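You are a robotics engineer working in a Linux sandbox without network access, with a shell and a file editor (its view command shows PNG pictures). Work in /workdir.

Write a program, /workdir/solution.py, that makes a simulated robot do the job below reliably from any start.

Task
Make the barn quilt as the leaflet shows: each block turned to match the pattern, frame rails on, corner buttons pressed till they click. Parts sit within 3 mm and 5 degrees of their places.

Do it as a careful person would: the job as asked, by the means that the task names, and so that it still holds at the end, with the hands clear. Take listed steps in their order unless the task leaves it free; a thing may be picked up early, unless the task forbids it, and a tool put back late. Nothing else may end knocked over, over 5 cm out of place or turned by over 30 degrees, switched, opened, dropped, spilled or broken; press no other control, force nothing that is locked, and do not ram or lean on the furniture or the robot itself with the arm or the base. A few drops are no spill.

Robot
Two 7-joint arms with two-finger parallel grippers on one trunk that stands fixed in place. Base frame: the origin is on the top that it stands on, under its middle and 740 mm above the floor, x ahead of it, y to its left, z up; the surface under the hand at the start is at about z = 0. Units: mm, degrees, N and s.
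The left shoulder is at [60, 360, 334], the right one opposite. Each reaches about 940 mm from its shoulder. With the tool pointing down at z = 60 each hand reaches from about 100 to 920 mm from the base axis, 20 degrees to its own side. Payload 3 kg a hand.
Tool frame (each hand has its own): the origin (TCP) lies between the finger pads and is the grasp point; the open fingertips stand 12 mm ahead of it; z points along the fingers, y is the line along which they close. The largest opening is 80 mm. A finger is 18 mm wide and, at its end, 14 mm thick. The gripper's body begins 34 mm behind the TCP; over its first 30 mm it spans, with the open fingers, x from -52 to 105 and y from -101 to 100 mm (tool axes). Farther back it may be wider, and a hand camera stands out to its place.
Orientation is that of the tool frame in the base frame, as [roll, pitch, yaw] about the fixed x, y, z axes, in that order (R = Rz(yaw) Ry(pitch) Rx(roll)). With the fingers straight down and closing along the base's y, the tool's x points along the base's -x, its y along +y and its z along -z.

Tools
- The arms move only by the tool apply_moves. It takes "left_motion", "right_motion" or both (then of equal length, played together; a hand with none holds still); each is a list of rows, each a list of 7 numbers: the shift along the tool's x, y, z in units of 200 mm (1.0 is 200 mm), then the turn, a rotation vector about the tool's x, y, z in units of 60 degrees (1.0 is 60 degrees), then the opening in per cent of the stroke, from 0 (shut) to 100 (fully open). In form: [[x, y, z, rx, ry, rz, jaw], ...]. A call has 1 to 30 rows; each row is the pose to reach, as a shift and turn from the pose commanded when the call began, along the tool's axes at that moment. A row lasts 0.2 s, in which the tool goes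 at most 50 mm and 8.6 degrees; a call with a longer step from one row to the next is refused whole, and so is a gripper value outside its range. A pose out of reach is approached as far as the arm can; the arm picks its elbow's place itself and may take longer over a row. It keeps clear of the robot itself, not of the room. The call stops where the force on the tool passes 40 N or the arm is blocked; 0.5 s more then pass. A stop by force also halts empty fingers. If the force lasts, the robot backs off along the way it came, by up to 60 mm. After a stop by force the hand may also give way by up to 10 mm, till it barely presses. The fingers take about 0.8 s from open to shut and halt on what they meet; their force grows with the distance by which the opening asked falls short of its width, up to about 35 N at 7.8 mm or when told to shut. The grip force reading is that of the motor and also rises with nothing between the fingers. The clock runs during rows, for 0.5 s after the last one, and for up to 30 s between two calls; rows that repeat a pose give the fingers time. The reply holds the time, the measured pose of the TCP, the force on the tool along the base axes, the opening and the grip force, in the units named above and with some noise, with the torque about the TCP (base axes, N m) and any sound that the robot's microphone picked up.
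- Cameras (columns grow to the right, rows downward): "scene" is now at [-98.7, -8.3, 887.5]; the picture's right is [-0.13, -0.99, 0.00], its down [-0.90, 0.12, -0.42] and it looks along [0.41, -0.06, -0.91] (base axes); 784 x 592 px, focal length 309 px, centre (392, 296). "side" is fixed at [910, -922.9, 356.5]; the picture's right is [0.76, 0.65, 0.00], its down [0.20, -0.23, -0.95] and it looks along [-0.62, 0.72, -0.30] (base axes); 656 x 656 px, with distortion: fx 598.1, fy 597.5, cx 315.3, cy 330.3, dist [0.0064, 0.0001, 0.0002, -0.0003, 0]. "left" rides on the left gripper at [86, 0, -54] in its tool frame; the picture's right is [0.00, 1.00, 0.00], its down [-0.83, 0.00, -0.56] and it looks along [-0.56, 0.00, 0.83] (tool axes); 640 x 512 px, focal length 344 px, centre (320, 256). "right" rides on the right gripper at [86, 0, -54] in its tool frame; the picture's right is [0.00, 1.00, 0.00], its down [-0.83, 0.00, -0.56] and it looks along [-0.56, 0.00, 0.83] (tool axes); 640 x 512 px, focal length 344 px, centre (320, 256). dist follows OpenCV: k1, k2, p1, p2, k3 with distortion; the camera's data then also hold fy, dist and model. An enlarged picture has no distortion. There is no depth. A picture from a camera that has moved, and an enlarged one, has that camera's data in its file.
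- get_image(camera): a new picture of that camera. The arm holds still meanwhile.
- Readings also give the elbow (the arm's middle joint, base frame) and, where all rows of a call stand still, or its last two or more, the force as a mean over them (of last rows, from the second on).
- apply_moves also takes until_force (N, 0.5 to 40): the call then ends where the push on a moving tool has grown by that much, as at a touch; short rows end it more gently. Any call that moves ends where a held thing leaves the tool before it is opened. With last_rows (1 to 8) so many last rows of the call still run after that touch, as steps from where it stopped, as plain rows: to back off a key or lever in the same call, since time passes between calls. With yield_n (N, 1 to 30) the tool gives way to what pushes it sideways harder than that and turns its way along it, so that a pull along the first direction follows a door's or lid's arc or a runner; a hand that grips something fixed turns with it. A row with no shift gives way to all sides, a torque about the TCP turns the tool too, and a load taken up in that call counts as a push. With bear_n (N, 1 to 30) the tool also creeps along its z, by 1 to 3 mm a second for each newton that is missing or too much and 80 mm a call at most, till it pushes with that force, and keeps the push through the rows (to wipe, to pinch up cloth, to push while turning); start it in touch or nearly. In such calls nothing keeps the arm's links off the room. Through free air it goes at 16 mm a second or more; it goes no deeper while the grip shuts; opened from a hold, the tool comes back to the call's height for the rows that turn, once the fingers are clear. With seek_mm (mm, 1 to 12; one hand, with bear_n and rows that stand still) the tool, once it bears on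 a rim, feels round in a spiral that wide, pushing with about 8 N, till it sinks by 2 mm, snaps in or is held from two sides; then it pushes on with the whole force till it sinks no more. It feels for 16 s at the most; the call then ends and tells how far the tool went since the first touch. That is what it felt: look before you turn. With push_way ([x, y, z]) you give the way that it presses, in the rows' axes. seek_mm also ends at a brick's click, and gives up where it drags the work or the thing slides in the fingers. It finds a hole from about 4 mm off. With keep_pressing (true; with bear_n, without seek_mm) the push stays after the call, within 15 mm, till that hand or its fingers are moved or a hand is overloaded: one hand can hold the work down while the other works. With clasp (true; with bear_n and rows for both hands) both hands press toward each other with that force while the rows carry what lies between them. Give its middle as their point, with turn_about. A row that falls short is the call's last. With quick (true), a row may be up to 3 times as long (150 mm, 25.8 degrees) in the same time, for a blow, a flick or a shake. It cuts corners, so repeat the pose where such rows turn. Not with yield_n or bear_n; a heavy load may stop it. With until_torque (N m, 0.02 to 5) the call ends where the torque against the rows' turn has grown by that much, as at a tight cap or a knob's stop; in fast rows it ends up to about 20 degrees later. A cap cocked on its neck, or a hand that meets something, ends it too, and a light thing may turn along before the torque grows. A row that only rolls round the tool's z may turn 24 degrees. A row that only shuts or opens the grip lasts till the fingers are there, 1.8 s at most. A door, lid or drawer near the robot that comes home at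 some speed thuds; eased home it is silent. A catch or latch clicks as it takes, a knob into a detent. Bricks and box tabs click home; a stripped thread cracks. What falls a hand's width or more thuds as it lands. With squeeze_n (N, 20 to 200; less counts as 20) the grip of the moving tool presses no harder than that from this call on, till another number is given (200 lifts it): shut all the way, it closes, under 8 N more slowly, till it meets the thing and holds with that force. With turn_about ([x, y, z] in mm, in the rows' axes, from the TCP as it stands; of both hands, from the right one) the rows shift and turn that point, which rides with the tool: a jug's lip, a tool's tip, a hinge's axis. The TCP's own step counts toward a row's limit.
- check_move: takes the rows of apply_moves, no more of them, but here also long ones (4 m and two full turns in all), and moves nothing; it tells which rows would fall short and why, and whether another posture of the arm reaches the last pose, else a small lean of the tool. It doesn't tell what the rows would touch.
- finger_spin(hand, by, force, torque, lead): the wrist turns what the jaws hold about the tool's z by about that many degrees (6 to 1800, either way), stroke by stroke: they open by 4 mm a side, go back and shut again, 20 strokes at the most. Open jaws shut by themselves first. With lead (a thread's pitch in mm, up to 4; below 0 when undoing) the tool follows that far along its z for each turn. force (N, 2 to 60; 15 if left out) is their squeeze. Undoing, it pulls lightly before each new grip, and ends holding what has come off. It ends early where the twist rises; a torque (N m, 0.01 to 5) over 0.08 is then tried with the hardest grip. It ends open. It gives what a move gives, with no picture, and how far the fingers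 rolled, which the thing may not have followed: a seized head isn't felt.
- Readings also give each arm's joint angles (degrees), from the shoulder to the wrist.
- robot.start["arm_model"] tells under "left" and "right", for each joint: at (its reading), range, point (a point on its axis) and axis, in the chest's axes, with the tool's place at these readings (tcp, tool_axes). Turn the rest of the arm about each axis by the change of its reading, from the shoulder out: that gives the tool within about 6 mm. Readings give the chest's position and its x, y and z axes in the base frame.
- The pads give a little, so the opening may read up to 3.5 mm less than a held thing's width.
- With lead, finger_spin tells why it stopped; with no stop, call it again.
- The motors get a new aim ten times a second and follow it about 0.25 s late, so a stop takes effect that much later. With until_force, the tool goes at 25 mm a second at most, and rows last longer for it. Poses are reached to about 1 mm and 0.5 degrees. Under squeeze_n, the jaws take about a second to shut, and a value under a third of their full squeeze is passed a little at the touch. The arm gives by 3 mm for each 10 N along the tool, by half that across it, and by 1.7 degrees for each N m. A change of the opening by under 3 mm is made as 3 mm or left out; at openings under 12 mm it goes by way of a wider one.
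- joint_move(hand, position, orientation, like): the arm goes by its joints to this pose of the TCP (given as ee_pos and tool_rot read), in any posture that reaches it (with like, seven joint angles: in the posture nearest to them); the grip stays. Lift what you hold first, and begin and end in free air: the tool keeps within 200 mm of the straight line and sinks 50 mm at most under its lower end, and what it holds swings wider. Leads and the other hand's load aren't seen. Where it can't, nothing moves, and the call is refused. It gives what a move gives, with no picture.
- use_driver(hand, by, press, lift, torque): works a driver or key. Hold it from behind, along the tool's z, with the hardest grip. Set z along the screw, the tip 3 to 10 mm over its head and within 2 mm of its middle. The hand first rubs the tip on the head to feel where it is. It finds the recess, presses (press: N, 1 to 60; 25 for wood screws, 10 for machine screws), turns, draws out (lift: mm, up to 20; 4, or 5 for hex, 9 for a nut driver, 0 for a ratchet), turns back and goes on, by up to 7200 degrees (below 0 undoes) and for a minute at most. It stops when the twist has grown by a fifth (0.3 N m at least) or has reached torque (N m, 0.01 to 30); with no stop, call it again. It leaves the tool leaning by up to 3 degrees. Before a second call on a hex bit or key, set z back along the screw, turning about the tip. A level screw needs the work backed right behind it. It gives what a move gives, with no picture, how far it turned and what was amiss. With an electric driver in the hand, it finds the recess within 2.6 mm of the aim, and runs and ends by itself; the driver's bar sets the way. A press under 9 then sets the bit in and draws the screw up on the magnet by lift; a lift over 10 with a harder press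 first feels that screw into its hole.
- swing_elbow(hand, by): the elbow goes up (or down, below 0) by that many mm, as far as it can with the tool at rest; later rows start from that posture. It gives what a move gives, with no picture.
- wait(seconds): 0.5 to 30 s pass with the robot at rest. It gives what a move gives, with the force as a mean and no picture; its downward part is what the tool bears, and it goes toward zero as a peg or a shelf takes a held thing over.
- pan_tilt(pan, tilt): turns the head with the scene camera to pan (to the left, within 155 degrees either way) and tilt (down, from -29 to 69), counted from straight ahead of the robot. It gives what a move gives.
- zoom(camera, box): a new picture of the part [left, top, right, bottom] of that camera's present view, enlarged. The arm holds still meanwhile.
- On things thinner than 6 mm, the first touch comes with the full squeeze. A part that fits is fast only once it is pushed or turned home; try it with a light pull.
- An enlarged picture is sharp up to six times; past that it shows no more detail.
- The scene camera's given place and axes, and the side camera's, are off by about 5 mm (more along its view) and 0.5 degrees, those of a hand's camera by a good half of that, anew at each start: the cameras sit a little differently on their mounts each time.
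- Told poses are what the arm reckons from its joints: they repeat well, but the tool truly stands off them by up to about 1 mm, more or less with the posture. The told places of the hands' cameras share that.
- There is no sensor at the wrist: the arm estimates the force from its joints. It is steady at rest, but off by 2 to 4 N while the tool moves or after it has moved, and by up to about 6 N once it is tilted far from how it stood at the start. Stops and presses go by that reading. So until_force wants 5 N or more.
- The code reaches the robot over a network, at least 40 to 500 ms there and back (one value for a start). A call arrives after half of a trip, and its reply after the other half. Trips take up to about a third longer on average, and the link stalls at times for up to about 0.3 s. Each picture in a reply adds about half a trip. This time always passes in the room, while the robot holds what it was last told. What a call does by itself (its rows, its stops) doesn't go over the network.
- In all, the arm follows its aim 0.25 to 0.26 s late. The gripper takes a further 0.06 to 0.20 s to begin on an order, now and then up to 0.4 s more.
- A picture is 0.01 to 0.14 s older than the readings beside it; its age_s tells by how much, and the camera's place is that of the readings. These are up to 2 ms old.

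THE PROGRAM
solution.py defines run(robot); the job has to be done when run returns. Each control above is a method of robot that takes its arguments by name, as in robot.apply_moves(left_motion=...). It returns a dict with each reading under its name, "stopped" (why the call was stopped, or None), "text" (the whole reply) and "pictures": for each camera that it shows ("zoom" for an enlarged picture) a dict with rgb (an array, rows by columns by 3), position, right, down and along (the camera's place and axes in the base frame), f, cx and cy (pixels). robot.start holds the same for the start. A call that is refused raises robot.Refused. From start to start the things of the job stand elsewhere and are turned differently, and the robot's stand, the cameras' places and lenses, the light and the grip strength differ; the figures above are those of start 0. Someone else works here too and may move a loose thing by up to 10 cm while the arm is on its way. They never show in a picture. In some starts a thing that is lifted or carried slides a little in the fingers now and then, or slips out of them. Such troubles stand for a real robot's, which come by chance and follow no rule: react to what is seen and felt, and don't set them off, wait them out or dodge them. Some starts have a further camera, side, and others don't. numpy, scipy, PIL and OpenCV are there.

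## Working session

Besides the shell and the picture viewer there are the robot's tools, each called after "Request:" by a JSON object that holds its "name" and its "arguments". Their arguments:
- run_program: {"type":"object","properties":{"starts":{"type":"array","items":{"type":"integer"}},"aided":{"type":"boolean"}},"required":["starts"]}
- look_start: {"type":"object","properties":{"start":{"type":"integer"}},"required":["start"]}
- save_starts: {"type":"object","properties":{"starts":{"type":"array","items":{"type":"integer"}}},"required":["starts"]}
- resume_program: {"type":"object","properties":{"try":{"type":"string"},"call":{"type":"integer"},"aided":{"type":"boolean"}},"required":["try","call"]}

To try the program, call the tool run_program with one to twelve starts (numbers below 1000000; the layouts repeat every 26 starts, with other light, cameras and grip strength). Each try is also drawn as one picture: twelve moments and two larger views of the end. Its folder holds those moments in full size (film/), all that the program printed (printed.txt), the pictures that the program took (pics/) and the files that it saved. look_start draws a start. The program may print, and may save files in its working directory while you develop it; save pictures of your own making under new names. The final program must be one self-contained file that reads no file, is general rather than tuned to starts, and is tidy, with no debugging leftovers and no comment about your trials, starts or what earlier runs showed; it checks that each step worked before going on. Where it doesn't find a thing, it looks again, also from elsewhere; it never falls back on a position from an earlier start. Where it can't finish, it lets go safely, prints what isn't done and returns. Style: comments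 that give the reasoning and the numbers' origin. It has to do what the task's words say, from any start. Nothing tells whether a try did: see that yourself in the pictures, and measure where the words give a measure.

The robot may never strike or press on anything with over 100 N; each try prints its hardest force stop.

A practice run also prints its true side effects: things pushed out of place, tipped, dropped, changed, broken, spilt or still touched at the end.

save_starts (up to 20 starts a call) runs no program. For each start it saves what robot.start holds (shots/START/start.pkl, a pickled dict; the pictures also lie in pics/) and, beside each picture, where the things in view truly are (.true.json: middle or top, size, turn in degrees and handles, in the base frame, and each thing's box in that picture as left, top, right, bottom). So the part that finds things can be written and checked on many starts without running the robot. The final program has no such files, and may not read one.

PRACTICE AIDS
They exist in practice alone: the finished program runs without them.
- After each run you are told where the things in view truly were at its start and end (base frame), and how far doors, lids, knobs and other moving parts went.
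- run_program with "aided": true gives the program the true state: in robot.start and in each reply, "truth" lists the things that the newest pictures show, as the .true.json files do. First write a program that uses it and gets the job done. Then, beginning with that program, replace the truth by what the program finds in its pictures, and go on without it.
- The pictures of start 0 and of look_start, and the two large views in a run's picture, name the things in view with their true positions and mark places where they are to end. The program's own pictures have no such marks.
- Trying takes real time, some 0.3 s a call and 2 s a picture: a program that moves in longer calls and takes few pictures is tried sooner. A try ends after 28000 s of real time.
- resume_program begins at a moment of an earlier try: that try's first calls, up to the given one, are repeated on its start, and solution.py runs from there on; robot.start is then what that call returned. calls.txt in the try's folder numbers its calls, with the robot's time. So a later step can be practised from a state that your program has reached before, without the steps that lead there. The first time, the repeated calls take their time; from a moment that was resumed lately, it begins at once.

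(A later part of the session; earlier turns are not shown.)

```bash
cd /workdir; sed -n 360,690p src/i_job.py
```

```text
        rig, plan = self.rig, self.holding
        part = Part(plan.thing.kind, self.held_pose())
        goals = [(plan.thing.T, 3, None)] + self.map.free_spots(part, self.main)
        for goal, _, _ in sorted(goals, key=lambda goal: goal[1])[:30] * (not plan.abandoned):
            way = self.way_to(goal)
            if way:
                plan.abandoned = True
                return self.set_aside(goal, way)
        rig.feel(plan.hand, shift(z=-part.corners()[:, 2].min()) @ rig.tool(plan.hand), 7, 2.5)
        self.let_go(HOVER)

    def line_up(self):
        """Bring the held part over its place, seen in the same picture as the part itself, so
        that the errors of arm and camera cancel.  Gives the tool's pose for letting go."""
        rig, plan, board = self.rig, self.holding, self.map.board
        hand, kind, goal, height = plan.hand, plan.thing.kind, plan.goal, 0.0
        on_board = inverse(board.T) @ kind.nearest_turn(board.T @ plan.place.on_board, goal)
        for _ in range(7):
            fit = self.map.track_board(self.measure_held())
            before, goal, height = goal, board.T @ on_board, fit.T[2, 3] if fit else height
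            if gap(goal, before) > 12 or angle_between(goal, before) > 6:      # the board was moved
                way = self.way_to(goal)
                if way is None:
                    raise Setback("the place has gone out of reach")
                self.carry(way)
                continue
            above = shift(z=height + OVER_QUILT - BOARD_TOP) @ goal
            miss = np.abs(apply(self.held_pose(), kind.corners) - apply(above, kind.corners)).max(0)
            print("miss", miss, "grasp", plan.grasp[:3, 3], fit and (fit.share, fit.T[:3, 3], yaw_of(fit.T)))  # DEBUG
            self.check_turn(above @ plan.grasp)
            touched = miss.max() > 0.5 and rig.feel(hand, above @ plan.grasp, 8, 4.0)
            if touched:      # the part hangs lower than it seemed to
                plan.grasp = shift(z=np.clip(self.held_pose()[2, 3] - QUILT_TOP, 0, 8)) @ plan.grasp
                rig.move(hand, [shift(z=6) @ rig.tool(hand)])
            elif miss[2] < 4 and miss[:2].max() < 1.5:
                return shift(z=height + release_lift(self.map.ground(), goal @ plan.grasp, plan.width)) @ goal @ plan.grasp
        raise Setback(f"the {kind.name} does not line up with its place")

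    def entered(self, end):
        """Friction may stop a part on the chamfer of its stud or pin; let go, it slides on."""
        self.check_grip()
        below = QUILT_TOP - 3.5 if self.holding.thing.kind.round else STUD_TOP
        return self.held_pose()[2, 3] < below or self.rig.tool(self.holding.hand)[2, 3] < end[2, 3] + 2

    def lower_in(self):
        """Lower the held part into its place; where it catches on a rim, look again, then feel for it."""
        rig, hand = self.rig, self.holding.hand
        for by_feel in (False, True, True):
            end = self.line_up()
            above = rig.tool(hand)
            rig.feel(hand, end, 7, 1.5)
            print("down", self.held_pose()[2, 3], (end @ inverse(self.holding.grasp))[2, 3], rig.reading[hand + "_contact_force"])  # DEBUG
            if by_feel and not self.entered(end):
                rig.seek(hand)
                print("seek", rig.reading["text"][-300:])  # DEBUG
                rig.move(hand, [shift(z=release_lift(self.map.ground(), rig.tool(hand), self.holding.width)) @ rig.tool(hand)])
            if self.entered(end):
                return
            rig.move(hand, [above])
        self.blocked, self.map.stale = self.holding.place, True
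        raise Setback(f"the {self.holding.thing.kind.name} does not go into its place")

    def press_home(self, hand, place):
        """Press with shut fingers on the part below them, ever harder until it is down or, if it
        is a button, clicks.  Their height tells whether it sits, and a picture which way round."""
        rig, kind, tips, opening = self.rig, place.kind, finger_points(0), self.rig.openings[hand]
        if rig.jaws(hand, 0) > 4:
            rig.jaws(hand, opening)
            raise Setback(f"the {kind.name} stands higher than it seemed to")
        start, seated = rig.tool(hand), BOARD_TOP + kind.height
        for force in (15, 25, 36) if kind.round else (9, 20, 20, 20):      # a cocked part goes down in jerks
            rig.feel(hand, shift(z=seated - 3 - 0.4 * force - apply(start, tips)[:, 2].min()) @ start, force, 1.2)
            height, clicked = apply(rig.tool(hand), tips)[:, 2].min() - seated, rig.heard_click()
            print("press", force, height, rig.reading[hand + "_contact_force"], clicked)  # DEBUG
            down = abs(height) < (3 if clicked else 1.5)
            if down and (clicked or not kind.round):
                break
        rig.move(hand, [start])
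        self.rise(hand)
        view, place.filled = self.hand_view(hand), down
        self.map.track_board(view)
        share = colour_share(view, kind, self.map.board.T @ place.on_board, kind.top_colours)
        print("share", share)  # DEBUG
        if not down or share < 0.75:
            place.filled = False
            raise Setback(f"the {kind.name} does not sit in its place")
        self.in_doubt, self.tried = None, []
        self.say(f"a {kind.name} is in place")

    def fill(self):
        """Put the held part into its place."""
        plan = self.holding
        plan.place.pressed_again = False
        self.carry(plan.way)
        self.lower_in()
        top = self.held_pose()[2, 3] + plan.thing.kind.height
        self.let_go(top + 6 - apply(self.rig.tool(plan.hand), finger_points(0))[:, 2].min())
        self.press_home(plan.hand, plan.place)

    def press_in(self, hand, part):
        """A part that has dropped into a place only needs pressing; tells whether that was tried."""
        place = self.map.board.place_under(part)
        if place is None or place.pressed_again:
            return False
        motion, fingers, top = self.motion(hand), finger_points(AJAR)[::2], part.corners()[:, 2].max()
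        starts = np.array([grasp_pose(*part.T[:2, 3], top + 8, yaw, tilt) for tilt in (0, 15, 30) for yaw in range(0, 360, 20)])
        postures, costs = motion.solve(shift(z=BOARD_TOP + part.kind.height - top - 8) @ starts, fingers)
        for k in np.argsort(costs, kind="stable")[:min(8, np.isfinite(costs).sum())]:
            way_out = motion.way_out(postures[k], starts[k], fingers, self.map.ground())
            if way_out:
                self.travel(hand, way_out[1])
                self.map.parts.remove(part)
                self.in_doubt, place.pressed_again = part, True
                self.rig.jaws(hand, 0)
                self.rig.move(hand, way_out[0][-2::-1], stride=20)
                if self.rig.feel(hand, starts[k], 8, 4.0):
                    raise Setback("the fingers met something on the way down")
                self.press_home(hand, place)
                return True
        return False

    def free_hands(self):
        if self.holding and self.in_doubt and self.gripping():
            self.put_down()
        if self.holding:
            self.let_go(HOVER)
        for hand in SHOULDERS:
            self.rise(hand)

    def recover(self):
        """After a setback: free the hands, and bring the map up to date before anything else moves."""
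        self.free_hands()
        if self.map.stale:
            self.map.survey(self.head_views())
        if self.in_doubt:
            part = self.in_doubt
            found = self.find_near(part.kind, part.T[:3, 3])
            self.in_doubt = None
            if not found:
                self.search(part.kind)
        if self.blocked:      # a part that was lost may lie in it
            point, self.blocked = (self.map.board.T @ self.blocked.on_board)[:3, 3], None
            for kind in filter(self.map.lacks, STEPS):
                self.find_near(kind, point)


# ----------------------------------------------------------------------------------- the job

PATIENCE = 20      # steps in a row without a part placed; clearing the board's way takes up to 8


class Job(Handler):
    """Decides what to do next."""

    def __init__(self, robot):
        super().__init__(robot)
        self.board_goal = []      # where the board is to be slid, once that has been chosen
        self.idle = 0             # the steps since a part was last placed

    def plan(self, hand, parts, goals, aside):
        parts = [part for part in parts if part in self.map.parts]
        if not parts or not goals:
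            return None
        ground = self.map.ground(parts if aside else ())
        # Setting a part aside to grip it anew is better than straining; if that didn't help, anything goes.
        worst = 2.5 if self.idle < 2 else np.inf
        plans = (plan_transfer(self.motion(hand), ground, parts, grip, goals, aside, self.rig.posture(hand), worst)
                 for grip in grips(parts[0], aside))
        return next(filter(None, plans), None)

    def place_one(self, hand, kind):
        board = self.map.board
        plan = self.take(lambda: self.plan(hand, self.map.loose(kind), [
            (board.T @ place.on_board @ T, 0, place) for place in board.open_places(kind) for T in kind.turns], False))
        if plan:
            self.fill()
        return bool(plan)

    def move_aside(self, hand, part, shunned=(), pull=1):
        plan = self.take(lambda: self.plan(hand, [part], self.map.free_spots(part, self.main, shunned, pull), True))
        if plan:
            self.set_aside(plan.goal, plan.way)
        return bool(plan)

    def sweep(self, goal):
        """What the board covers on its way to a goal, with 8 mm to spare, and the parts in it."""
        swept = apply(np.array([self.map.board.T, goal]), SLAB * 1.08).reshape(-1, 3)
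        return swept, [part for part in self.map.parts if overlap(part.corners(), swept) > 0]

    def board_goals(self):
        """Poses of the board with every place in reach, those that mean the least work first."""
        board, motion, options = self.map.board, self.motion(self.main), []
        for x, y, spin in lattice(*[np.arange(-285, 286, 15)] * 2, (0, 12, -12, 24, -24, 40, -40)):
            goal = shift(x, y) @ board.T @ turn(2, spin)
            if 300 < motion.polar(goal)[0] < 500:
                options.append((np.hypot(x, y) + abs(spin) + 150 * len(self.sweep(goal)[1]), len(options), goal))
        for _, _, goal in sorted(options):
            # A board that starts inside a margin may go no deeper, and the places have to stay in
            # reach if the slide ends a few mm off its goal.
            gaps = motion.load_gaps(np.array([board.T] + between(board.T, goal, 15, 4)), BOARD_EDGE * 1.08).min(1)
            if gaps.min() > min(gaps[0] - 1, 0) and gaps[-1] > 0 and all(
                    serves(motion, shift(*off) @ goal, board.places) for off in lattice((-3, 3), (-3, 3))):
                yield goal

    def make_room(self):
        """If some places are out of the arm's reach, take a step toward sliding the bare board
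        to where none is: set aside a part in its way, or slide it.  Tells whether it did."""
        board = self.map.board
        if board.seated() or serves(self.motion(self.main), board.T, board.places):
            return False
        stuck = []
        for goal in itertools.islice(itertools.chain(self.board_goal, self.board_goals()), 25):
            self.board_goal = [goal]
            swept, in_way = self.sweep(goal)
            if not in_way:
                if self.slide_board(goal):
                    return True
            elif not any(part in stuck for part in in_way):
                if any(self.move_aside(self.main, part, [swept]) for part in in_way):
                    return True
                stuck += in_way
        return False

    def slide_board(self, goal):
        hand, board = self.main, self.map.board
        plan = self.take(lambda: plan_slide(self.motion(hand), self.map.ground(), board, goal))
        if plan:
            self.map.stale = True
            self.rig.move(hand, plan.way, stride=15)
            board.T = levelled(self.held_pose())
            self.let_go(HOVER)
            self.rise(hand)
            self.map.stale, self.board_goal = board not in self.look(hand), []
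            self.say("the board is slid into easy reach")
        return bool(plan)

    def clear_beside(self, part):
        """Set aside the nearest neighbour of a part that can be moved; tells whether one could."""
        others = [other for kind in STEPS for other in self.map.loose(kind) if other is not part and gap(other.T, part.T) < 130]
        return any(self.move_aside(hand, other) for other in sorted(others, key=lambda other: gap(other.T, part.T))
                   for hand in self.hands_for(other.T[:3, 3]))

    def step(self, kind):
        """One step toward the next place of a kind, by the simplest means that has a plan."""
        for stray in self.map.strays():
            hands = self.hands_for(stray.T[:3, 3])
            if any(means(hand, stray) for means in (self.press_in, self.move_aside) for hand in hands) or self.clear_beside(stray):
                return
        if self.make_room():
            return
        if not self.map.loose(kind):
            self.search(kind)
            if not self.map.loose(kind):
                raise Setback(f"no {kind.name} is to be seen that lies free")
        for hand in (self.main, OTHER[self.main]):
            # The longer nothing has gone in, the nearer to the board a part is brought for a new grip.
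            if self.place_one(hand, kind) or any(self.move_aside(hand, part, pull=1 + self.idle) for part in self.map.loose(kind)):
                return
        if not any(self.clear_beside(part) for part in self.map.loose(kind)):
            self.map.stale, self.map.room.leaflet_margin = True, max(self.map.room.leaflet_margin - 5, 5)
            for shunned in (*self.rig.refused.values(), self.tried):      # what was in the way may be gone by now
                shunned.clear()
            raise Setback(f"no {kind.name} can be reached")

    def inspect(self):
        """With the arms parked, see from the head that every place shows its colours.  A part
        that doesn't is looked at from near by, like one that fell."""
        for hand in SHOULDERS:
            self.park(hand)
        board = self.map.board
        view = self.rig.zoom(self.rig.look("scene"), board.T[:3, 3], 170)
        T = Fit([view], board.T, board.pieces(view), doubt([4, 4, 1], [0.2, 0.2, 1])).T
        shares = place_shares(view, board, T)
        print("inspect", np.round(shares, 2).tolist())  # DEBUG
        for place, share in zip(board.places, shares):
            if share < 0.6:
                place.filled, self.in_doubt = False, Part(place.kind, board.T @ place.on_board)
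                raise Setback(f"a {place.kind.name} does not look right")

    def to_do(self):
        """The kinds of the parts that are not in place, in the leaflet's order."""
        return [place.kind for place in (self.map.board if self.map else Board(np.eye(4))).open_places()]

    def build(self):
        """Tells whether the quilt was finished."""
        fewest = len(self.to_do())
        while self.idle < PATIENCE:
            try:
                if self.main is None:
                    self.prepare()
                self.recover()
                if not self.to_do():
                    self.inspect()
                    return True
                self.step(self.to_do()[0])
            except TROUBLES as trouble:
                self.say(trouble)
            self.idle = 0 if len(self.to_do()) < fewest else self.idle + 1
            fewest = min(fewest, len(self.to_do()))
        return False

    def withdraw(self):
        """Put down what is held and park the arms."""
        for _ in range(4 * bool(self.parking)):
            try:
                self.free_hands()
                for hand in self.parking:
                    self.park(hand)
                return
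            except TROUBLES as trouble:
                self.say(trouble)


def run(robot):
    job = Job(robot)
    if job.build():
        job.say("the quilt is finished")
    else:
        job.withdraw()
        to_do = job.to_do()
        job.say("not done: " + (", ".join(f"{to_do.count(kind)} x {kind.name}" for kind in STEPS if kind in to_do) or "the last check"))
```

```bash
cd /workdir; cat src/h_map.py; cat dev/build.sh dev/par.sh dev/z_resume.py dev/z_debug.py
```

```text
# ----------------------------------------------------------------------------------- the map

SIGHT = 330.0      # a hand camera is trusted this far over the table
CLOSE_UP = 0.8     # mm to a pixel: from 275 mm or less, a part is measured well enough to grip it


class Map:
    """What is known of the table: the board, the loose parts and where it was seen to be bare."""

    def __init__(self, room):
        self.room, self.board, self.parts = room, Board(np.eye(4)), []
        self.nodes, self.inside = grid_over(room.area(20), 10.0)
        self.surface = np.full(self.inside.shape, UNSEEN)
        self.stale = False      # set when the map has proved wrong

    def board_solids(self):
        return [apply(self.board.T, solid) for solid in self.board.solids()]

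    def ground(self, without=()):
        return Ground(self.board_solids() + [part.corners() for part in self.parts if part not in without])

    def strays(self):
        return [part for part in self.parts if part.astray()]

    def loose(self, kind):
        """The parts of a kind that lie flat on the table with nothing on them."""
        return [part for part in self.parts if part.kind is kind and not any(part.meets(stray) for stray in self.strays())]

    def lacks(self, kind):
        return sum(part.kind is kind for part in self.parts) < len(self.board.open_places(kind))

    def area_near(self, point, radius):
        size, area = cv2.intersectConvexConvex(footprint(self.room.area(15)), footprint(circle(radius, 0) + point))
        return area[:, 0].astype(float) if size > 1000 else self.room.area(15)

    def hide_fixtures(self, view):
        view.hide(apply(self.room.leaflet, LEAFLET_SOLID))

    def survey(self, views):
        """Make the map anew from the head's whole view and enlarged pieces of it.  The pose of
        the board is kept if they agree with it, since a hand camera measures it better."""
        board, room = self.board, self.room
        fits = [find_board(view, board, room.area(90)) for view in views]
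        best = max(filter(None, fits), key=lambda fit: fit.count * fit.share, default=None)
        if best and (gap(best.T, board.T) > 4 or angle_between(best.T, board.T) > 3):
            board.T = levelled(best.T)
        elif not best and (not board.seated() or (views[0].labels_at(apply(board.T, BOARD_FACE)) == TABLE).sum() > 8):
            raise Setback("the board is not to be seen")
        self.parts, room.clutter = self.strays(), room.clutter[:0]
        for view in views[1:]:
            self.observe(view, 1500)
        room.find_clutter(views[0].without(self.board_solids() + [part.corners() for part in self.parts if not part.kind.round]))
        self.parts = [part for part in self.parts if room.clearance(part.T[None, :3, 3])[0] > -15]
        self.stale = False

    def track_board(self, view):
        """Measure the board anew if the view shows it.  Gives the fit, with its height, or None.
        Its long edges fit in wrong poses too, so it counts as moved only if that fits much better."""
        board = self.board

        def bared(T):
            """A board that was moved bares the table along its rim first."""
            return (view.labels_at(apply(T, BOARD_RIM)) == TABLE).sum() > 2

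        in_view, gone = (view.labels_at(apply(board.T, BOARD_FACE)) != UNSEEN).sum(), bared(board.T)
        if gap(view.T, board.T) > SIGHT or in_view < (8 if gone else 18):
            return None
        pieces, prior = board.pieces(view), doubt([4, 4, 1], [0.2, 0.2, 2])
        fits = [Fit([view], board.T, pieces, prior, (3, 1.5))]
        if fits[0].share < 0.75 or gone:
            fits += [Fit([view], board.T @ shift(*offset), pieces, prior) for offset in circle(9, 0, sides=6)]
            fits.append(find_board(view, board, self.area_near(board.T[:3, 3], 160)))
        fit = max((fit for fit in fits if fit and fit.share > 0.5 and fit.count > 20 and not bared(fit.T)),
                  key=lambda fit: fit.share + 0.1 * (fit is fits[0]), default=None)
        if fit is None and gone:
            self.stale = True
            raise Setback("the board is not where it was")
        if fit is None or fit.spread[:2].max() > 1.5:
            return None
        board.T = levelled(fit.T)
        return fit

    def observe(self, view, radius):
        """Enter the loose parts that a view shows within radius of the camera, and forget those
        in whose place it shows the table.  Gives the parts that it showed."""
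        near = self.inside & (np.linalg.norm(self.nodes[..., :2] - view.T[:2, 3], axis=-1) < radius)
        labels = view.labels_at(self.nodes)
        self.surface = np.where(near & (labels != UNSEEN), labels, self.surface)
        self.parts = [part for part in self.parts if not colour_share(view, part.kind, part.T, TABLE) > 0.6]
        area, shown = self.area_near(view.T[:3, 3], radius), []
        rest = view.without(self.board_solids() + [stray.corners() for stray in self.strays()])
        for kind in STEPS:
            if kind is BUTTON:      # the white patches of the blocks must not pass for buttons
                rest = rest.without([part.corners() for part in self.parts if part.kind.patch is not None])
            for T in find_parts(rest, kind, area):
                part = Part(kind, T, np.linalg.norm(T[:3, 3] - view.T[:3, 3]) / view.focal)
                if not any(part.meets(other) for other in shown) and self.room.clearance(T[None, :3, 3])[0] > -15:
                    shown.append(self.enter(part))
        return shown

    def enter(self, part):
        """A part that is found again keeps its identity, and the sharper of two like measures."""
        met = [other for other in self.parts if part.meets(other) and not other.astray()]
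        same = next((other for other in met if other.kind is part.kind and gap(other.T, part.T) < 30), None)
        self.parts = [other for other in self.parts if other is same or other not in met]
        if same is None:
            self.parts.append(part)
            return part
        if part.blur < 1.3 * same.blur or gap(part.T, same.T) > 6 * part.blur:
            same.T, same.blur = part.kind.nearest_turn(part.T, same.T), part.blur
        return same

    def free_spots(self, part, hand, shunned=(), pull=1):
        """Goals for setting a part aside: bare table, clear of everything by a finger's room,
        where the arm that builds (hand) has easy reach and the mast doesn't bar the way to the
        board; those near the part and, the more so the greater pull is, near the board come first."""
        bare = np.uint8(self.inside & (self.surface == TABLE))
        for points in [apply(self.board.T, SLAB), *shunned] + [other.corners() for other in self.parts]:
            cv2.fillConvexPoly(bare, np.int32(np.rint((footprint(points) - self.nodes[0, 0, :2]) / 10)), 0)
        elbow_room = 10 * cv2.distanceTransform(np.pad(bare, 1), cv2.DIST_L2, 5)[1:-1, 1:-1]
        spots = self.nodes[elbow_room > np.hypot(*part.kind.half) + 35]
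        radius = np.linalg.norm(spots[:, :2] - SHOULDERS[hand], axis=1)
        spots = spots[(radius > 310) & (radius < 660) & (spots[:, 0] > 100) & (self.room.clearance(spots + [0, 0, 100]) > 125)]
        costs = np.linalg.norm(spots - part.T[:3, 3], axis=1) / 100 + pull * np.linalg.norm(spots - self.board.T[:3, 3], axis=1) / 150
        chosen = []
        for k in np.argsort(costs):
            if len(chosen) < 12 and (np.linalg.norm(spots[chosen] - spots[k], axis=1) > 55).all():
                chosen.append(k)
        return [(flat(*spots[k, :2], yaw_of(part.T) + spin) @ rest, costs[k] + abs(spin) / 60 + cost, None)
                for k in chosen for spin in (0, 50, -50, 100, -100, 150, -150) for rest, cost in part.rests()]

    def seat_taken(self, views, kind):
        """The pose of an open place that shows its part's colours from all sides; or None."""
        for place in self.board.open_places(kind):
            T = self.board.T @ place.on_board
            shares = np.array([colour_share(view, kind, T, kind.top_colours) for view in views])
            if (shares > 0.85).sum() > 1 and not (shares < 0.85).any() and not place.pressed_again:
                return None if any(Part(kind, T).meets(stray) for stray in self.strays()) else T
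        return None

    def news(self, view, kind):
        return with_news(view, kind, self.parts + self.board.seated())

    def add_found(self, part):
        if not part.astray():
            part.T = levelled(part.T)
        self.parts.append(part)

    def odd_spots(self, views, kind):
        """Where views from the head show the colours of a kind that no known part accounts for."""
        nodes, inside = grid_over(self.room.area(10), 4.0)
        nodes = nodes + [0, 0, 15]
        odd = np.any([self.news(view, kind).labels_at(nodes) >= NEW for view in views], 0)
        _, patches, sizes, _ = cv2.connectedComponentsWithStats(opened(odd & inside & (self.room.clearance(nodes) > -15), 3))
        return [nodes[patches == k].mean(0) for k in 1 + np.argsort(-sizes[1:, cv2.CC_STAT_AREA])]

    def blind_spot(self, near):
        """The middle of a patch of table, big enough for a part, that no picture has shown; or None."""
        blind = self.inside & (self.surface == UNSEEN) & (self.room.clearance(self.nodes + [0, 0, 15]) > 0)
        blind &= ball_gaps(self.nodes, BASE_CENTRES, BASE_RADII) > 10
        spots = self.nodes[opened(blind, 3) > 0]
        return spots[np.linalg.norm(spots - near, axis=1).argmin()] if len(spots) else None

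    def give_up_on(self, spot):
        self.surface[(np.linalg.norm(self.nodes - spot, axis=-1) < 60) & (self.surface == UNSEEN)] = WOOD
cd /workdir; if [ "$1" = final ]; then cat src/[a-z]_*.py | grep -v "# DEBUG$" > solution.py; else cat src/[a-z]_*.py dev/z_debug.py > solution.py; fi; python -c "import ast;ast.parse(open('solution.py').read())"; wc -l solution.py
cd /workdir; echo "$@" | tr ' ' '\n' | xargs -P2 -I{} python dev/sim.py {} 2>&1 | stdbuf -oL cut -c1-330


_find = Scout.prepare
def _prepare(job):
    rig = job.rig
    job.map = Map(Room(rig.look("scene")))
    job.map.board.T = flat(255, -88, -93)
    job.map.board.places[0].filled = True
    for p in job.map.board.places:
        if any(gap(job.map.board.T @ p.on_board, shift(*x)) < 5 for x in ((257, -38), (305, -91))): p.filled = True
    _find(job)
    job.in_doubt = Part(STRIPED, flat(190, -10, 0))
Scout.prepare = _prepare
_fr = finger_room
_take = Handler.take
def _t(job, make_plan):
    def mp():
        p = make_plan()
        if p:
            g = p.thing.T @ p.grasp
            print('PLAN', p.thing.T[:3, 3], lean_of(p.thing.T), yaw_of(p.thing.T), p.width, p.opening, g[:3, 3], heading(g),
                  [round(float(finger_room(job.motion(p.hand), job.map.ground([p.thing]), g, p.opening - k)), 1) for k in (0, 3, 8, 13)])
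        return p
    if len(job.to_do()) < 14: raise RuntimeError('enough')
    return _take(job, mp)
Handler.take = _t
PATIENCE = 4


# ---- development only: record every call
import pickle as _pickle, traceback as _tb, time as _time
class _Rec:
    def __init__(s, robot):
        s._r = robot; s.Refused = robot.Refused; s.start = robot.start; s.log = [('start', {}, s._strip(robot.start))]
    def _strip(s, r):
        r = dict(r); r['pictures'] = {k: {a: b for a, b in dict(p).items() if a != 'rgb'} for k, p in (r.get('pictures') or {}).items()}; return r
    def __getattr__(s, name):
        def f(**kw):
            try: r = getattr(s._r, name)(**kw)
            except s.Refused as e:
                s.log.append((name, kw, str(e))); print('REFUSED', name, str(e)[:200]); raise
            s.log.append((name, kw, s._strip(r))); return r
        return f
_say = Scout.say
def _dump(job, text):
    _say(job, text)
    if isinstance(text, Setback) and job.map:
        rig = job.rig; robot, rig.robot = rig.robot, None; reading, rig.reading = rig.reading, robot._strip(rig.reading)
        open(f'snap{len(robot.log) - 1}.pkl', 'wb').write(_pickle.dumps(_plain(job)))
        rig.robot, rig.reading = robot, reading
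def _plain(o):
    if isinstance(o, Kind): return ('KIND', o.name)
    if isinstance(o, (Scout, Rig, Map, Room, Board, Place, Part, Plan, Camera)): return ('OBJ', type(o).__name__, id(o), {k: _plain(v) for k, v in o.__dict__.items()})
    if isinstance(o, dict): return {k: _plain(v) for k, v in o.items()}
    if isinstance(o, list): return [_plain(v) for v in o]
    return o
Scout.say = _dump
_run = run
def run(robot):
    np.set_printoptions(suppress=True, precision=1, linewidth=200, legacy='1.25')
    rec = _Rec(robot); t0 = _time.time(); out = open('log.txt', 'w')
    import builtins
    def _print(*a):
        builtins.print(f'[{len(rec.log) - 1}]', *a, file=out, flush=True)
    globals()['print'] = _print
    try: _run(rec)
    except Exception: _tb.print_exc(file=out); builtins.print(_tb.format_exc()[-400:])
    finally:
        _pickle.dump(rec.log, open('calls.pkl', 'wb')); builtins.print('real', round(_time.time() - t0), 'cpu', round(_time.process_time())); out.close()
```

```bash
cd /workdir; bash dev/build.sh; cat dev/load.py; cat dev/real.py | head -40; cat src/e_room.py; cat dev/t_goals.py
```

```text
2525 solution.py
import glob,pickle,json,time,sys
_src=''.join(open(f).read() for f in sorted(glob.glob('/workdir/src/[a-z]_*.py')))
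open('/workdir/dev/_all.py','w').write(_src)
exec(compile(_src,'/workdir/dev/_all.py','exec'))
np.set_printoptions(suppress=True,precision=2,linewidth=180)
PAL=np.array([(200,160,120),(255,255,255),(40,90,150),(0,220,240),(0,0,220),(220,40,0),(0,160,0),(40,40,40)],np.uint8)
def postures(r): return {h:np.array(r[h+'_joint angles'])*SIGNS[h]+ZEROS[h] for h in SIGNS}
def canvas(v,labels=False):
    im=v.rgb[:,:,::-1].astype(np.uint8).copy()
    if labels: return PAL[v.labels]
    im[v.labels==UNSEEN]//=2;return im
def draw(im,v,P,col=(255,0,255)):
    l=v.local(P);l=l[l[:,2]>10]
    if len(l)>2: cv2.polylines(im,[cv2.convexHull(np.int32(v.pixels(l)*8))],True,col,1,shift=3)
def sheet(ims,cols,out='/workdir/dev/a.png',sc=1):
    ims=[cv2.resize(a,None,fx=sc,fy=sc,interpolation=cv2.INTER_AREA) for a in ims]
    H=max(a.shape[0] for a in ims);W=max(a.shape[1] for a in ims)
    ims=[cv2.copyMakeBorder(a,0,H-a.shape[0],0,W-a.shape[1],0) for a in ims]
    while len(ims)%cols: ims.append(ims[0]*0)
    cv2.imwrite(out,np.vstack([np.hstack(ims[k:k+cols]) for k in range(0,len(ims),cols)]))
# rebuild views of a recorded real run
exec(open('/workdir/dev/load.py').read());exec(open('/workdir/dev/world.py').read());exec(open('/workdir/dev/diag.py').read())
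import os
class Run:
    def __init__(s,name):
        s.dir=f'/workdir/runs/{name}';s.L=pickle.load(open(s.dir+'/calls.pkl','rb'));s.cams={n:Camera() for n in ('scene','left','right')}
        files=sorted(glob.glob(s.dir+'/pics/*.json'));s.files={}
        meta=[(f,json.load(open(f))) for f in files if 'true' not in f];k=0
        for i,(n,kw,r) in enumerate(s.L):
            if n in('get_image','zoom'):
                c,p=list(r['pictures'].items())[0]
                for j in range(k,len(meta)):
                    f,m=meta[j]
                    if f.endswith('_'+c+'.json') and np.allclose(m['position'],p['position'],atol=.11) and np.allclose(m['along'],p['along'],atol=2e-3): s.files[i]=f[:-5]+'.png';k=j+1;break
    def pic(s,i):
        n,kw,r=s.L[i];c,p=list(r['pictures'].items())[0];return dict(p,rgb=cv2.imread(s.files[i])[:,:,::-1].copy())
    def reading(s,i):
        while not isinstance(s.L[i][2],dict) or 'right_joint angles' not in s.L[i][2] or s.L[i][0]=='check_move': i-=1
        return s.L[i][2]
    def tool(s,i,h='right'):
        r=s.reading(i);return pose(r[h+'_ee_pos'],Rotation.from_euler('xyz',r[h+'_tool_rot'],degrees=True).as_matrix())
    def view(s,i):
        name=s.L[i][1]['camera'];r=s.reading(i);v=View(s.pic(i),s.cams[name]);hide_robot(v,postures(r),name)
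        if name!='scene': hide_fingers(v,r[name+'_width'])
        return v
    def truth(s,i): return s.L[i][2].get('truth')
    def pics(s,a=0,b=10**6): return [i for i in s.files if a<=i<=b]
    def board_truth(s,i):
        t=[t for t in s.truth(i) or [] if t['name'][0]=='q'];return flat(*t[0]['centre'][:2],t[0]['yaw']) if t else []
    def calib(s,h='right'):
        I=[i for i in s.pics() if s.L[i][1]['camera']==h][:3];b=Board(s.board_truth(I[0]));calibrate(s.cams[h],[s.view(i) for i in I],b,(circle(130,0)+b.T[:3,3])[:,:2]);return b
    def grips(s,h='right'):
        """calls in which the fingers shut on something"""
        return [i for i,(n,kw,r) in enumerate(s.L) if n=='apply_moves' and isinstance(r,dict) and h+'_motion' in kw and kw[h+'_motion'][0][6]==0 and r[h+'_width']>15 and s.reading(i-1)[h+'_width']>r[h+'_width']+4]
    def board_at(s,i):
        """the board with its filled places, by the truth of the pictures up to call i"""
        T=next(T for k in range(i,-1,-1) if isinstance(s.L[k][2],dict) for T in [s.board_truth(k)] if len(T));b=Board(T)
        for k in range(max(i-400,0),i+1):
            for t in (isinstance(s.L[k][2],dict) and s.truth(k)) or []:
                if t['name'] in NAME and abs(t['foot_top_z'][0]-12)<1.5:


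# ---------------------------------------------------------------------------------- the room

# The leaflet is an A3 sheet leaning back at 62 degrees on a foot; its frame has the origin in
# the middle of the lower edge and x toward the wall.
LEAFLET_HALF, LEAFLET_BACK, LEAFLET_TOP, LEAFLET_FOOT = 210.0, 140.0, 270.0, 195.0
SLOPE = np.array([LEAFLET_BACK, 0, LEAFLET_TOP])
LEAFLET_SOLID = np.vstack([lattice([0], np.linspace(-LEAFLET_HALF, LEAFLET_HALF, 9), [0]) + share * edge
                           for share in np.linspace(0, 1, 7) for edge in (SLOPE, np.array([LEAFLET_FOOT, 0, 0]))])
# The head's mast as the cameras show it: a round foot, a plate across it and a leaning pole.
MAST_FOOT_RADIUS, MAST_FOOT_TOP = 50.0, 42.0
PLATE_MIDDLE, PLATE_HALF = np.array([-14.0, 0, 92]), np.array([86.0, 28, 10])
POLE_FOOT, POLE_AXIS, POLE_RADIUS = np.array([11.0, 0, 0]), np.array([-0.158, 0, 0.987]), 18.0
# To the touch each arm's base is a cylinder of this size, though it looks slimmer.  Its brim
# overhangs the table, so that a flat part can lie under it.
BASE_RADIUS, BASE_TOP = 100.0, 158.0
BASE_PLATE_RADIUS = 102.0      # the white plate under each arm


def outside(*distances):
    """The distance from a solid, given those from its faces, which stand square to each other."""
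    return np.sqrt(sum(np.maximum(d, 0) ** 2 for d in distances)) + np.minimum(np.max(distances, 0), 0)


def ball_gaps(points, centres, radii):
    """How far each point is from the nearest of the balls."""
    squares = (points ** 2).sum(-1)[..., None] - 2 * points @ np.swapaxes(centres, -1, -2) + (centres ** 2).sum(-1)[..., None, :]
    return (np.sqrt(np.maximum(squares, 0)) - radii).min(-1)


def off_bases(points, spare):
    radius = np.linalg.norm(points[..., None, :2] - np.array(list(SHOULDERS.values())), axis=-1).min(-1)
    return outside(radius - BASE_RADIUS - spare, points[..., 2] - BASE_TOP)


def hide_robot(view, postures, own=None):
    """Hide the mast and the arms; of the hand that carries the camera only the fingers show."""
    view.hide(circle(MAST_FOOT_RADIUS + 5, 0, MAST_FOOT_TOP + 5))
    view.hide(circle(40, MAST_FOOT_TOP, 105))
    view.hide(PLATE_MIDDLE + lattice(*[(-1, 1)] * 3) * (PLATE_HALF + 5))
    pole = POLE_FOOT + np.arange(100, 790, 25)[:, None] * POLE_AXIS
    behind = lattice([-700], (-200, 200), [0])      # what its top covers, right under the head
    view.hide(np.r_[(pole[:, None] + circle(POLE_RADIUS + 5, 0, sides=8)).reshape(-1, 3), behind])
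    for hand, q in postures.items():
        view.hide(circle(BASE_PLATE_RADIUS, 0, 15) + [*SHOULDERS[hand], 0])
        frames = link_frames(hand, q)
        shown = BALL_LINK < (5 if hand == own else 9)
        view.hide_balls(ball_centres(hand, frames)[shown], BALL_RADIUS[shown] + 6)
        if hand != own:
            view.hide(apply(frames[8], finger_points(STROKE + 10)))


def hide_fingers(view, opening):
    """Hide the camera's own fingers, with 1.5 mm to spare and more while its mount is in doubt."""
    spare = 1.5 if view.camera.calibrated else 6.0
    tool = view.told @ inverse(CAMERA)
    pad = lattice((-FINGER_HALF - spare, FINGER_HALF + spare), (-spare - 1.5, FINGER_THICK + spare), (FINGERTIP + spare, -10))
    root = np.r_[pad[pad[:, 2] < 0] * [1, 1, 0.3], lattice((-11 - spare, 13 + spare), (5 - spare, 40 + spare), (-30, -45))]
    for side, piece in itertools.product((1, -1), (pad, root)):
        view.hide(apply(tool, (piece + [0, opening / 2, 0]) * [1, side, 1]))


class Room:
    """The things that stay: the table, the wall behind it, the leaflet and other clutter."""

    def __init__(self, view):
        self.eye = view.T[:3, 3]
        self.table, self.half = self.find_table(view)
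        self.leaflet = self.find_leaflet(view)
        self.clutter = np.zeros((0, 3))
        self.leaflet_margin = 15.0      # its place is known to about 5 mm

    def find_clutter(self, view):
        """With the kit hidden in the view: what covers the table both at its surface and 50 mm
        up is some tall thing.  It is kept as the middles of a layer of balls."""
        nodes, tall = grid_over(self.area(25), 8.0)
        for z in (0, 50):
            other = ~np.isin(view.labels_at(nodes + [0, 0, z]), (TABLE, UNSEEN))
            tall &= cv2.blur(np.float32(other), (5, 5)) > 0.55
        self.clutter = nodes[::3, ::3][opened(tall, 4)[::3, ::3] > 0] + [0, 0, 70]

    def area(self, margin=0.0):
        return apply(self.table, box_corners(*(self.half - margin), 0))[:, :2]

    @staticmethod
    def find_table(view):
        """The rectangle round the table's colour that lies along most of its visible border.
        Its x axis points across it, to the wall."""
        nodes, _ = grid_over(np.array([(-700, -1100), (1200, 1000)]), 6.0)
        labels = view.labels_at(nodes)
        _, patches, sizes, _ = cv2.connectedComponentsWithStats(opened(labels == TABLE, 5))
        table = (patches > 0) & (sizes[patches, cv2.CC_STAT_AREA] > 300)
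        if table.sum() < 5000:
            raise Setback("the table is not to be seen")
        rim = table & (cv2.erode(np.uint8(table), np.ones((3, 3))) == 0)
        true_edge = cv2.dilate(np.uint8((labels != TABLE) & (labels != UNSEEN)), np.ones((3, 3)))[rim] > 0
        yaws = np.arange(-45, 45, 0.5)
        turned = apply(turn(2, -yaws), nodes[rim])[..., :2]
        low, high = turned.min(1, keepdims=True), turned.max(1, keepdims=True)
        k = np.exp(-np.minimum(turned - low, high - turned).min(2) / 8)[:, true_edge].sum(1).argmax()
        middle, half = (low + high)[k, 0] / 2, (high - low)[k, 0] / 2
        T = turn(2, yaws[k]) @ shift(*middle)
        return (T, half) if half[0] < half[1] else (T @ turn(2, -np.copysign(90, yaws[k])), half[::-1])

    def find_leaflet(self, view):
        """The sheet's white border with table beside it and below it; it stands near the wall."""
        across = np.linspace(-1, 1, 15)[:, None] * [0, LEAFLET_HALF - 7, 0]
        sides = np.vstack([share * SLOPE + [[0, -1, 0], [0, 1, 0]] * np.array(LEAFLET_HALF) for share in np.linspace(0.05, 0.5, 8)])
        border = np.r_[across + 0.035 * SLOPE, sides * [1, 0.97, 1]]
        beside = np.r_[across - [9, 0, 0], sides * [1, 1.04, 1]]
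        table = np.r_[votes(len(border), white=1.0, table=-1.0), votes(len(beside), white=-0.5, table=1.0)]
        wall = self.half[0]
        centres = apply(self.table, lattice(np.arange(wall - 380, wall - 120, 9), np.arange(-350, 350, 12), [0]))
        yaws = yaw_of(self.table) + np.arange(-24, 25, 3.0)
        for _ in range(2):      # a coarse and a fine search; the fine one takes the middle of the best
            scores, best = best_turns(view, np.r_[border, beside], table, centres, yaws)
            top = scores >= scores.max() - 0.01
            found = flat(*centres[top, :2].mean(0), best[top].mean())
            centres = apply(found, lattice(np.arange(-12, 13, 2), np.arange(-21, 22, 3), [0]))
            yaws = yaw_of(found) + np.arange(-3, 3.1, 0.5)
        if scores.max() < 0.3:
            raise Setback("the leaflet is not to be seen")
        return found

    def clearance(self, points):
        """How far points are from these things and the mast, beyond a margin for each of them
        that covers the doubt of its place."""
        x, y, z = np.moveaxis(points, -1, 0)
        wall = self.half[0] - (points - self.table[:3, 3]) @ self.table[:3, 0] - 30
        u, v, _ = np.moveaxis((points - self.leaflet[:3, 3]) @ self.leaflet[:3, :3], -1, 0)
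        front = np.maximum((z * LEAFLET_BACK - u * LEAFLET_TOP) / np.linalg.norm(SLOPE), z - LEAFLET_TOP)
        leaflet = outside(front, np.abs(v) - LEAFLET_HALF) - self.leaflet_margin
        foot = outside(np.hypot(x, y) - MAST_FOOT_RADIUS, z - MAST_FOOT_TOP) - 3
        plate = outside(*np.moveaxis(np.abs(points - PLATE_MIDDLE) - PLATE_HALF, -1, 0)) - 4
        pole = np.hypot(y, (points - POLE_FOOT) @ np.cross(POLE_AXIS, [0, 1, 0])) - POLE_RADIUS - 16
        gaps = [wall, leaflet, foot, plate, pole]
        if len(self.clutter):
            gaps.append(ball_gaps(points, self.clutter, 60.0))
        return np.min(gaps, 0)
import sys;args=sys.argv[1:];sys.argv=['x','108']
exec(open('/workdir/dev/t_stray_plan.py').read().split("if sys.argv[1]")[0])
E_=lattice(*[np.linspace(-100,100,41)]*2,[12]);E_=E_[np.abs(E_).max(1)==100]
for i in map(int,args):
    rng=np.random.default_rng(i);out=[]
    for n in range(7):
        T=layout(i)[1].T;room=room_of(i)
        while n:
            a=rng.uniform(0,7);U=shift(*rng.uniform(50,100)*np.array([np.cos(a),np.sin(a)]))@T@turn(2,rng.uniform(-15,15));P=apply(U,E_)
            if room.clearance(P).min()>-10 and off_bases(P,0).min()>0: T=U;break
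        j=job_for(i,T);b=j.map.board;m=j.motion('right');t=time.time()
        if serves(m,b.T,b.places): out.append(f'stay c{m.load_gaps(b.T,E_).min():.0f}');continue
        g=next((g for g in j.board_goals() if plan_slide(m,Ground(j.map.board_solids()),b,g)),None)
        out.append('NONE' if g is None else f'{gap(g,b.T):.0f}/{angle_between(g,b.T):.0f}/{len(j.sweep(g)[1])} c{m.load_gaps(g,E_).min():.0f}'+(f' {time.time()-t:.0f}s' if time.time()-t>8 else ''))
    print(i,out,flush=True)
```

Request:
{"name": "run_program", "arguments": {"starts": [131]}}

```text
start 131: the program ran to its end; ended at 353 s after 242 calls; force stops 0; side effects: none; picture: runs/027_start131/film.png
truly, at the start (base frame, mm): quilt backing board middle [367.0, -204.0, 14.0], turned -39.0 degrees; yellow block middle [158.0, -43.0, 10.0], turned -42.0 degrees; blue striped block middle [147.0, -183.0, 10.0], turned 83.0 degrees; blue striped block middle [119.0, 42.0, 10.0], turned -47.0 degrees; blue striped block middle [211.0, 21.0, 10.0], turned 131.0 degrees; blue striped block middle [30.0, -187.0, 10.0], turned -134.0 degrees; red triangle block middle [168.0, 98.0, 10.0], turned 141.0 degrees; red triangle block middle [79.0, -96.0, 10.0], turned -63.0 degrees; red triangle block middle [212.0, -132.0, 10.0], turned -147.0 degrees; red triangle block middle [260.0, -49.0, 10.0], turned 28.0 degrees; green frame rail middle [379.0, -422.0, 10.0], turned 62.0 degrees; green frame rail middle [486.0, -407.0, 10.0], turned 46.0 degrees; green frame rail middle [488.0, -470.0, 10.0], turned 50.0 degrees; green frame rail middle [556.0, -545.0, 10.0], turned 35.0 degrees; white corner button middle [491.0, -285.0, 16.0], turned -34.0 degrees; white corner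 button middle [600.0, -252.0, 16.0], turned -36.0 degrees
truly, at the end (base frame, mm): quilt backing board middle [367.0, -204.0, 14.0], turned -39.0 degrees; yellow block middle [158.0, -43.0, 10.0], turned -42.0 degrees; blue striped block middle [147.0, -183.0, 10.0], turned 83.0 degrees; blue striped block middle [109.0, 194.0, 10.0], turned -147.0 degrees; blue striped block middle [199.0, 204.0, 10.0], turned -179.0 degrees; blue striped block middle [30.0, -187.0, 10.0], turned -134.0 degrees; red triangle block middle [168.0, 98.0, 10.0], turned 141.0 degrees; red triangle block middle [79.0, -96.0, 10.0], turned -63.0 degrees; red triangle block middle [429.0, -625.0, 10.0], turned -148.0 degrees; red triangle block middle [349.0, -566.0, 10.0], turned 28.0 degrees; green frame rail middle [379.0, -422.0, 10.0], turned 62.0 degrees; green frame rail middle [486.0, -407.0, 10.0], turned 46.0 degrees; green frame rail middle [488.0, -470.0, 10.0], turned 50.0 degrees; green frame rail middle [556.0, -545.0, 10.0], turned 35.0 degrees; white corner button middle [491.0, -285.0, 16.0], turned -34.0 degrees; white corner button middle [600.0, -252.0, 16.0], turned -36.0 degrees
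real 414 cpu 86
```

```bash
cd /workdir; cp dev/final_v2.py solution.py; cat runs/027_start131/log.txt | cut -c1-200 | tail -30; ls runs/027_start131; cat dev/diag.py; sed -n 40,100p dev/real.py; cat dev/t_stray_plan.py
```

```text
[40] held counts 129 129 129 [-0.1 -0.  -0.  -0.   0.1  0. ]
[44] 73 s: the right hand has set a blue striped block aside
[59] held counts 50 50 50 [ 0.1 -0.   0.1 -0.  -0.4 -0. ]
[63] 105 s: the right hand has set a blue striped block aside
[79] held counts 147 146 148 [-0.2  0.  -0.1  0.1  0.3 -0. ]
[83] 142 s: the right hand has set a red triangle block aside
[96] 166 s: a part has slipped out of the fingers
[108] worth 0.8753700330316604 0.6211700288280858 [(0.93, 0)]
[108] stray red triangle block (array([ 369.3, -223.5,   23.4]), 4.806145694387799, 32.53873016976997)
[122] held counts 68 146 138 [-0.2 -0.9  0.4 -4.1  1.3  1. ]
[126] 222 s: the right hand has set a red triangle block aside
[128] 225 s: no yellow block can be reached
[138] 233 s: no yellow block can be reached
[146] 242 s: no yellow block can be reached
[154] 252 s: no yellow block can be reached
[162] 260 s: no yellow block can be reached
[170] 269 s: no yellow block can be reached
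[178] 278 s: no yellow block can be reached
[186] 287 s: no yellow block can be reached
[194] 296 s: no yellow block can be reached
[202] 305 s: no yellow block can be reached
[210] 314 s: no yellow block can be reached
[218] 322 s: no yellow block can be reached
[226] 331 s: no yellow block can be reached
[234] 341 s: no yellow block can be reached
[242] 350 s: no yellow block can be reached
[242] 350 s: not done: 1 x yellow block, 4 x blue striped block, 4 x red triangle block, 4 x frame rail, 4 x corner button
calls.pkl
calls.txt
film
film.png
log.txt
pics
printed.txt
snap128.pkl
snap138.pkl
snap146.pkl
snap154.pkl
snap162.pkl
snap170.pkl
snap178.pkl
snap186.pkl
snap194.pkl
snap202.pkl
snap210.pkl
snap218.pkl
snap226.pkl
snap234.pkl
snap242.pkl
snap96.pkl
solution.py
def why(m,q,load):
    frames=link_frames(m.hand,q);balls,tool=ball_centres(m.hand,frames),frames[8];mv,w,l=balls[MOVING],balls[WRIST],apply(tool,load)
    g={'room':m.room.clearance(mv)-BALL_RADIUS[MOVING],'other':ball_gaps(mv,*m.other)-18-BALL_RADIUS[MOVING],'self':ball_gaps(w,balls[SHOULDER],BALL_RADIUS[SHOULDER])-BALL_RADIUS[WRIST]-12,'low':balls[LIMB,2]-BALL_RADIUS[LIMB]-45,'loadroom':m.room.clearance(l),'loadbase':ball_gaps(l,BASE_CENTRES,BASE_RADII)-3}
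    g['keepl']=off_bases(w,12)-KEPT_OFF;g['loadcyl']=off_bases(l,5)
    g['fore']=ball_gaps(balls[FOREARM],balls[ROOT],BALL_RADIUS[ROOT])-BALL_RADIUS[FOREARM]-28
    C={'room':mv,'other':mv,'self':w,'keepl':w,'keepr':w}
    return {k:(int(v.min()),*([np.int32(C[k][v.argmin()]).tolist()] if k in C else [])) for k,v in g.items() if v.min()<5}
def best(m,poses,load,tags,n=4):
    res=[]
    for sw in (0,45,-45,80,-80):
        q,ok=reach(m.hand,first_guess(m.hand,poses,sw),poses,40);c=m.gaps(q,load).min(-1)
        res+=[(c[k],sw,k,q[k]) for k in np.flatnonzero(ok)]
    res.sort(key=lambda r:-r[0]);seen=set()
    for c,sw,k,q in res:
        if k in seen: continue
        seen.add(k);print('   ',m.hand,tags[k],sw,int(c),np.int32(q),why(m,q,load))
        if len(seen)>=n: break
def edges_pic(v,T,pieces,span=1.5):
    im=canvas(v);e=Edges(v,T,pieces,span);m=e.misfit(T)[0];sk=v.sketch(T,pieces).labels;im[cv2.morphologyEx(sk,cv2.MORPH_GRADIENT,np.ones((2,2)))>0]=(255,255,0)
    for p,d in zip(e.targets,m): cv2.circle(im,tuple(np.int32(p)),2,(0,255,0) if abs(d)<1.5 else (0,0,255),-1)
    return im
                if t['name'] in NAME and abs(t['foot_top_z'][0]-12)<1.5:
                    B=s.board_truth(k);B=B if len(B) else T
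                    for p in b.open_places(NAME[t['name']]):
                        if gap(B@p.on_board,shift(*t['centre']))<5: p.filled=True
        return b
def edges_pic(v,T,pieces,span=1.5):
    im=canvas(v);e=Edges(v,T,pieces,span);m=e.misfit(T)[0];sk=v.sketch(T,pieces).labels;im[cv2.morphologyEx(sk,cv2.MORPH_GRADIENT,np.ones((2,2)))>0]=(255,255,0)
    for p,d in zip(e.targets,m): cv2.circle(im,tuple(np.int32(p)),2,(0,255,0) if abs(d)<1.5 else (0,0,255),-1)
    return im
def fine_board(R,i):
    """board pose from the truth of the board and its seated parts in this reply"""
    tr=R.truth(i) or [];T=R.board_truth(i)
    if not len(T): return None
    b=R.board_at(i);A=[[0,0]];B=[T[:2,3]]
    for t in tr:
        for p in b.places:
            if NAME.get(t['name']) is p.kind and abs(t['foot_top_z'][0]-12)<1.5 and gap(T@p.on_board,shift(*t['centre']))<5: A.append(p.on_board[:2,3]);B.append(t['centre'][:2])
    A,B=np.array(A,float),np.array(B,float);a,c=A-A.mean(0),B-B.mean(0);y0=np.radians(yaw_of(T))
    y=np.arctan2((a[:,0]*c[:,1]-a[:,1]*c[:,0]).sum()+1e4*np.sin(y0),(a*c).sum()+1e4*np.cos(y0));U=turn(2,np.degrees(y));U[:2,3]=B.mean(0)-U[:2,:2]@A.mean(0);b.T=U;return b

def load_snap(name,call):
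    seen={}
    def mk(o):
        if isinstance(o,tuple) and len(o)==2 and isinstance(o[0],str) and o[0]=='KIND': return _kind(o[1])
        if isinstance(o,tuple) and len(o)==4 and isinstance(o[0],str) and o[0]=='OBJ':
            if o[2] not in seen: C=globals()[o[1]];seen[o[2]]=x=C.__new__(C);x.__dict__.update({k:mk(v) for k,v in o[3].items()})
            return seen[o[2]]
        if isinstance(o,dict): return {k:mk(v) for k,v in o.items()}
        if isinstance(o,list): return [mk(v) for v in o]
        return o
    return mk(pickle.load(open(f'/workdir/runs/{name}/snap{call}.pkl','rb')))
import os;os.environ['OMP_NUM_THREADS']=os.environ['OPENBLAS_NUM_THREADS']='1'
exec(open('/workdir/dev/load.py').read());exec(open('/workdir/dev/world.py').read())
class R: pass
def job_for(i,board=None):
    room,b,parts=layout(i);r=R();r.start=pickle.load(open(f'shots/{i}/start.pkl','rb'));j=Job(r);j.map=Map(room);j.map.board=b;j.map.parts=parts;j.map.surface[:]=TABLE;j.main='right'
    j.parking={'left':FOLDS[0]+[100,0,0,0,0,0,0],'right':FOLDS[0]+[-100,0,0,0,0,0,0]}
    if board is not None: b.T=board
    elif not serves(j.motion('right'),b.T,b.places): b.T=next(j.board_goals())
    j.map.parts=[p for p in parts if overlap(p.corners(),apply(b.T,SLAB*1.08))==0]
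    return j
def attempt(j,s):
    j.map.parts.append(s)
    try:
        for h in j.hands_for(s.T[:3,3]):
            p=j.plan(h,[s],j.map.free_spots(s,'right',()),True)
            if p:
                g=j.map.ground([s]);return h[0],round(float(finger_room(j.motion(h),g,s.T@p.grasp,p.opening-3)),1),round(float(finger_room(j.motion(h),g,s.T@p.grasp,p.width+3)),1)
    finally: j.map.parts.remove(s)
if sys.argv[1]=='108':
    j=job_for(4,flat(255,-88,-93));b=j.map.board;b.places[0].filled=True
    for p in b.places:
        if any(gap(b.T@p.on_board,shift(*x))<5 for x in ((257,-38),(305,-91))): p.filled=True
    j.map.parts=[p for p in j.map.parts if p.T[1,3]>60 or p.T[1,3]<-200]
    for dx,dy in lattice((-1,0,1),(-1,0,1)): print(dx,dy,attempt(j,Part(STRIPED,flat(193+dx,-15+dy,-47,21))))
else:
  for i in map(int,sys.argv[1:]):
    j=job_for(i);b=j.map.board;rng=np.random.default_rng(i);out=[]
    for n in range(12):
        k=rng.integers(0,17)
        for m,p in enumerate(b.places): p.filled=m<k
        kind=b.places[k].kind;T=b.T@flat(*rng.uniform(-85,85,2),rng.uniform(0,360))
        z=max(S[:,2].max() for S in j.map.board_solids() if overlap(S,apply(T,kind.corners))>0)
        r=attempt(j,Part(kind,shift(z=z)@T));out.append('none:'+kind.name[0] if r is None else 'ok' if min(r[1:])>-1.5 else f'BAD{r}')
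    print(i,out,flush=True)
```

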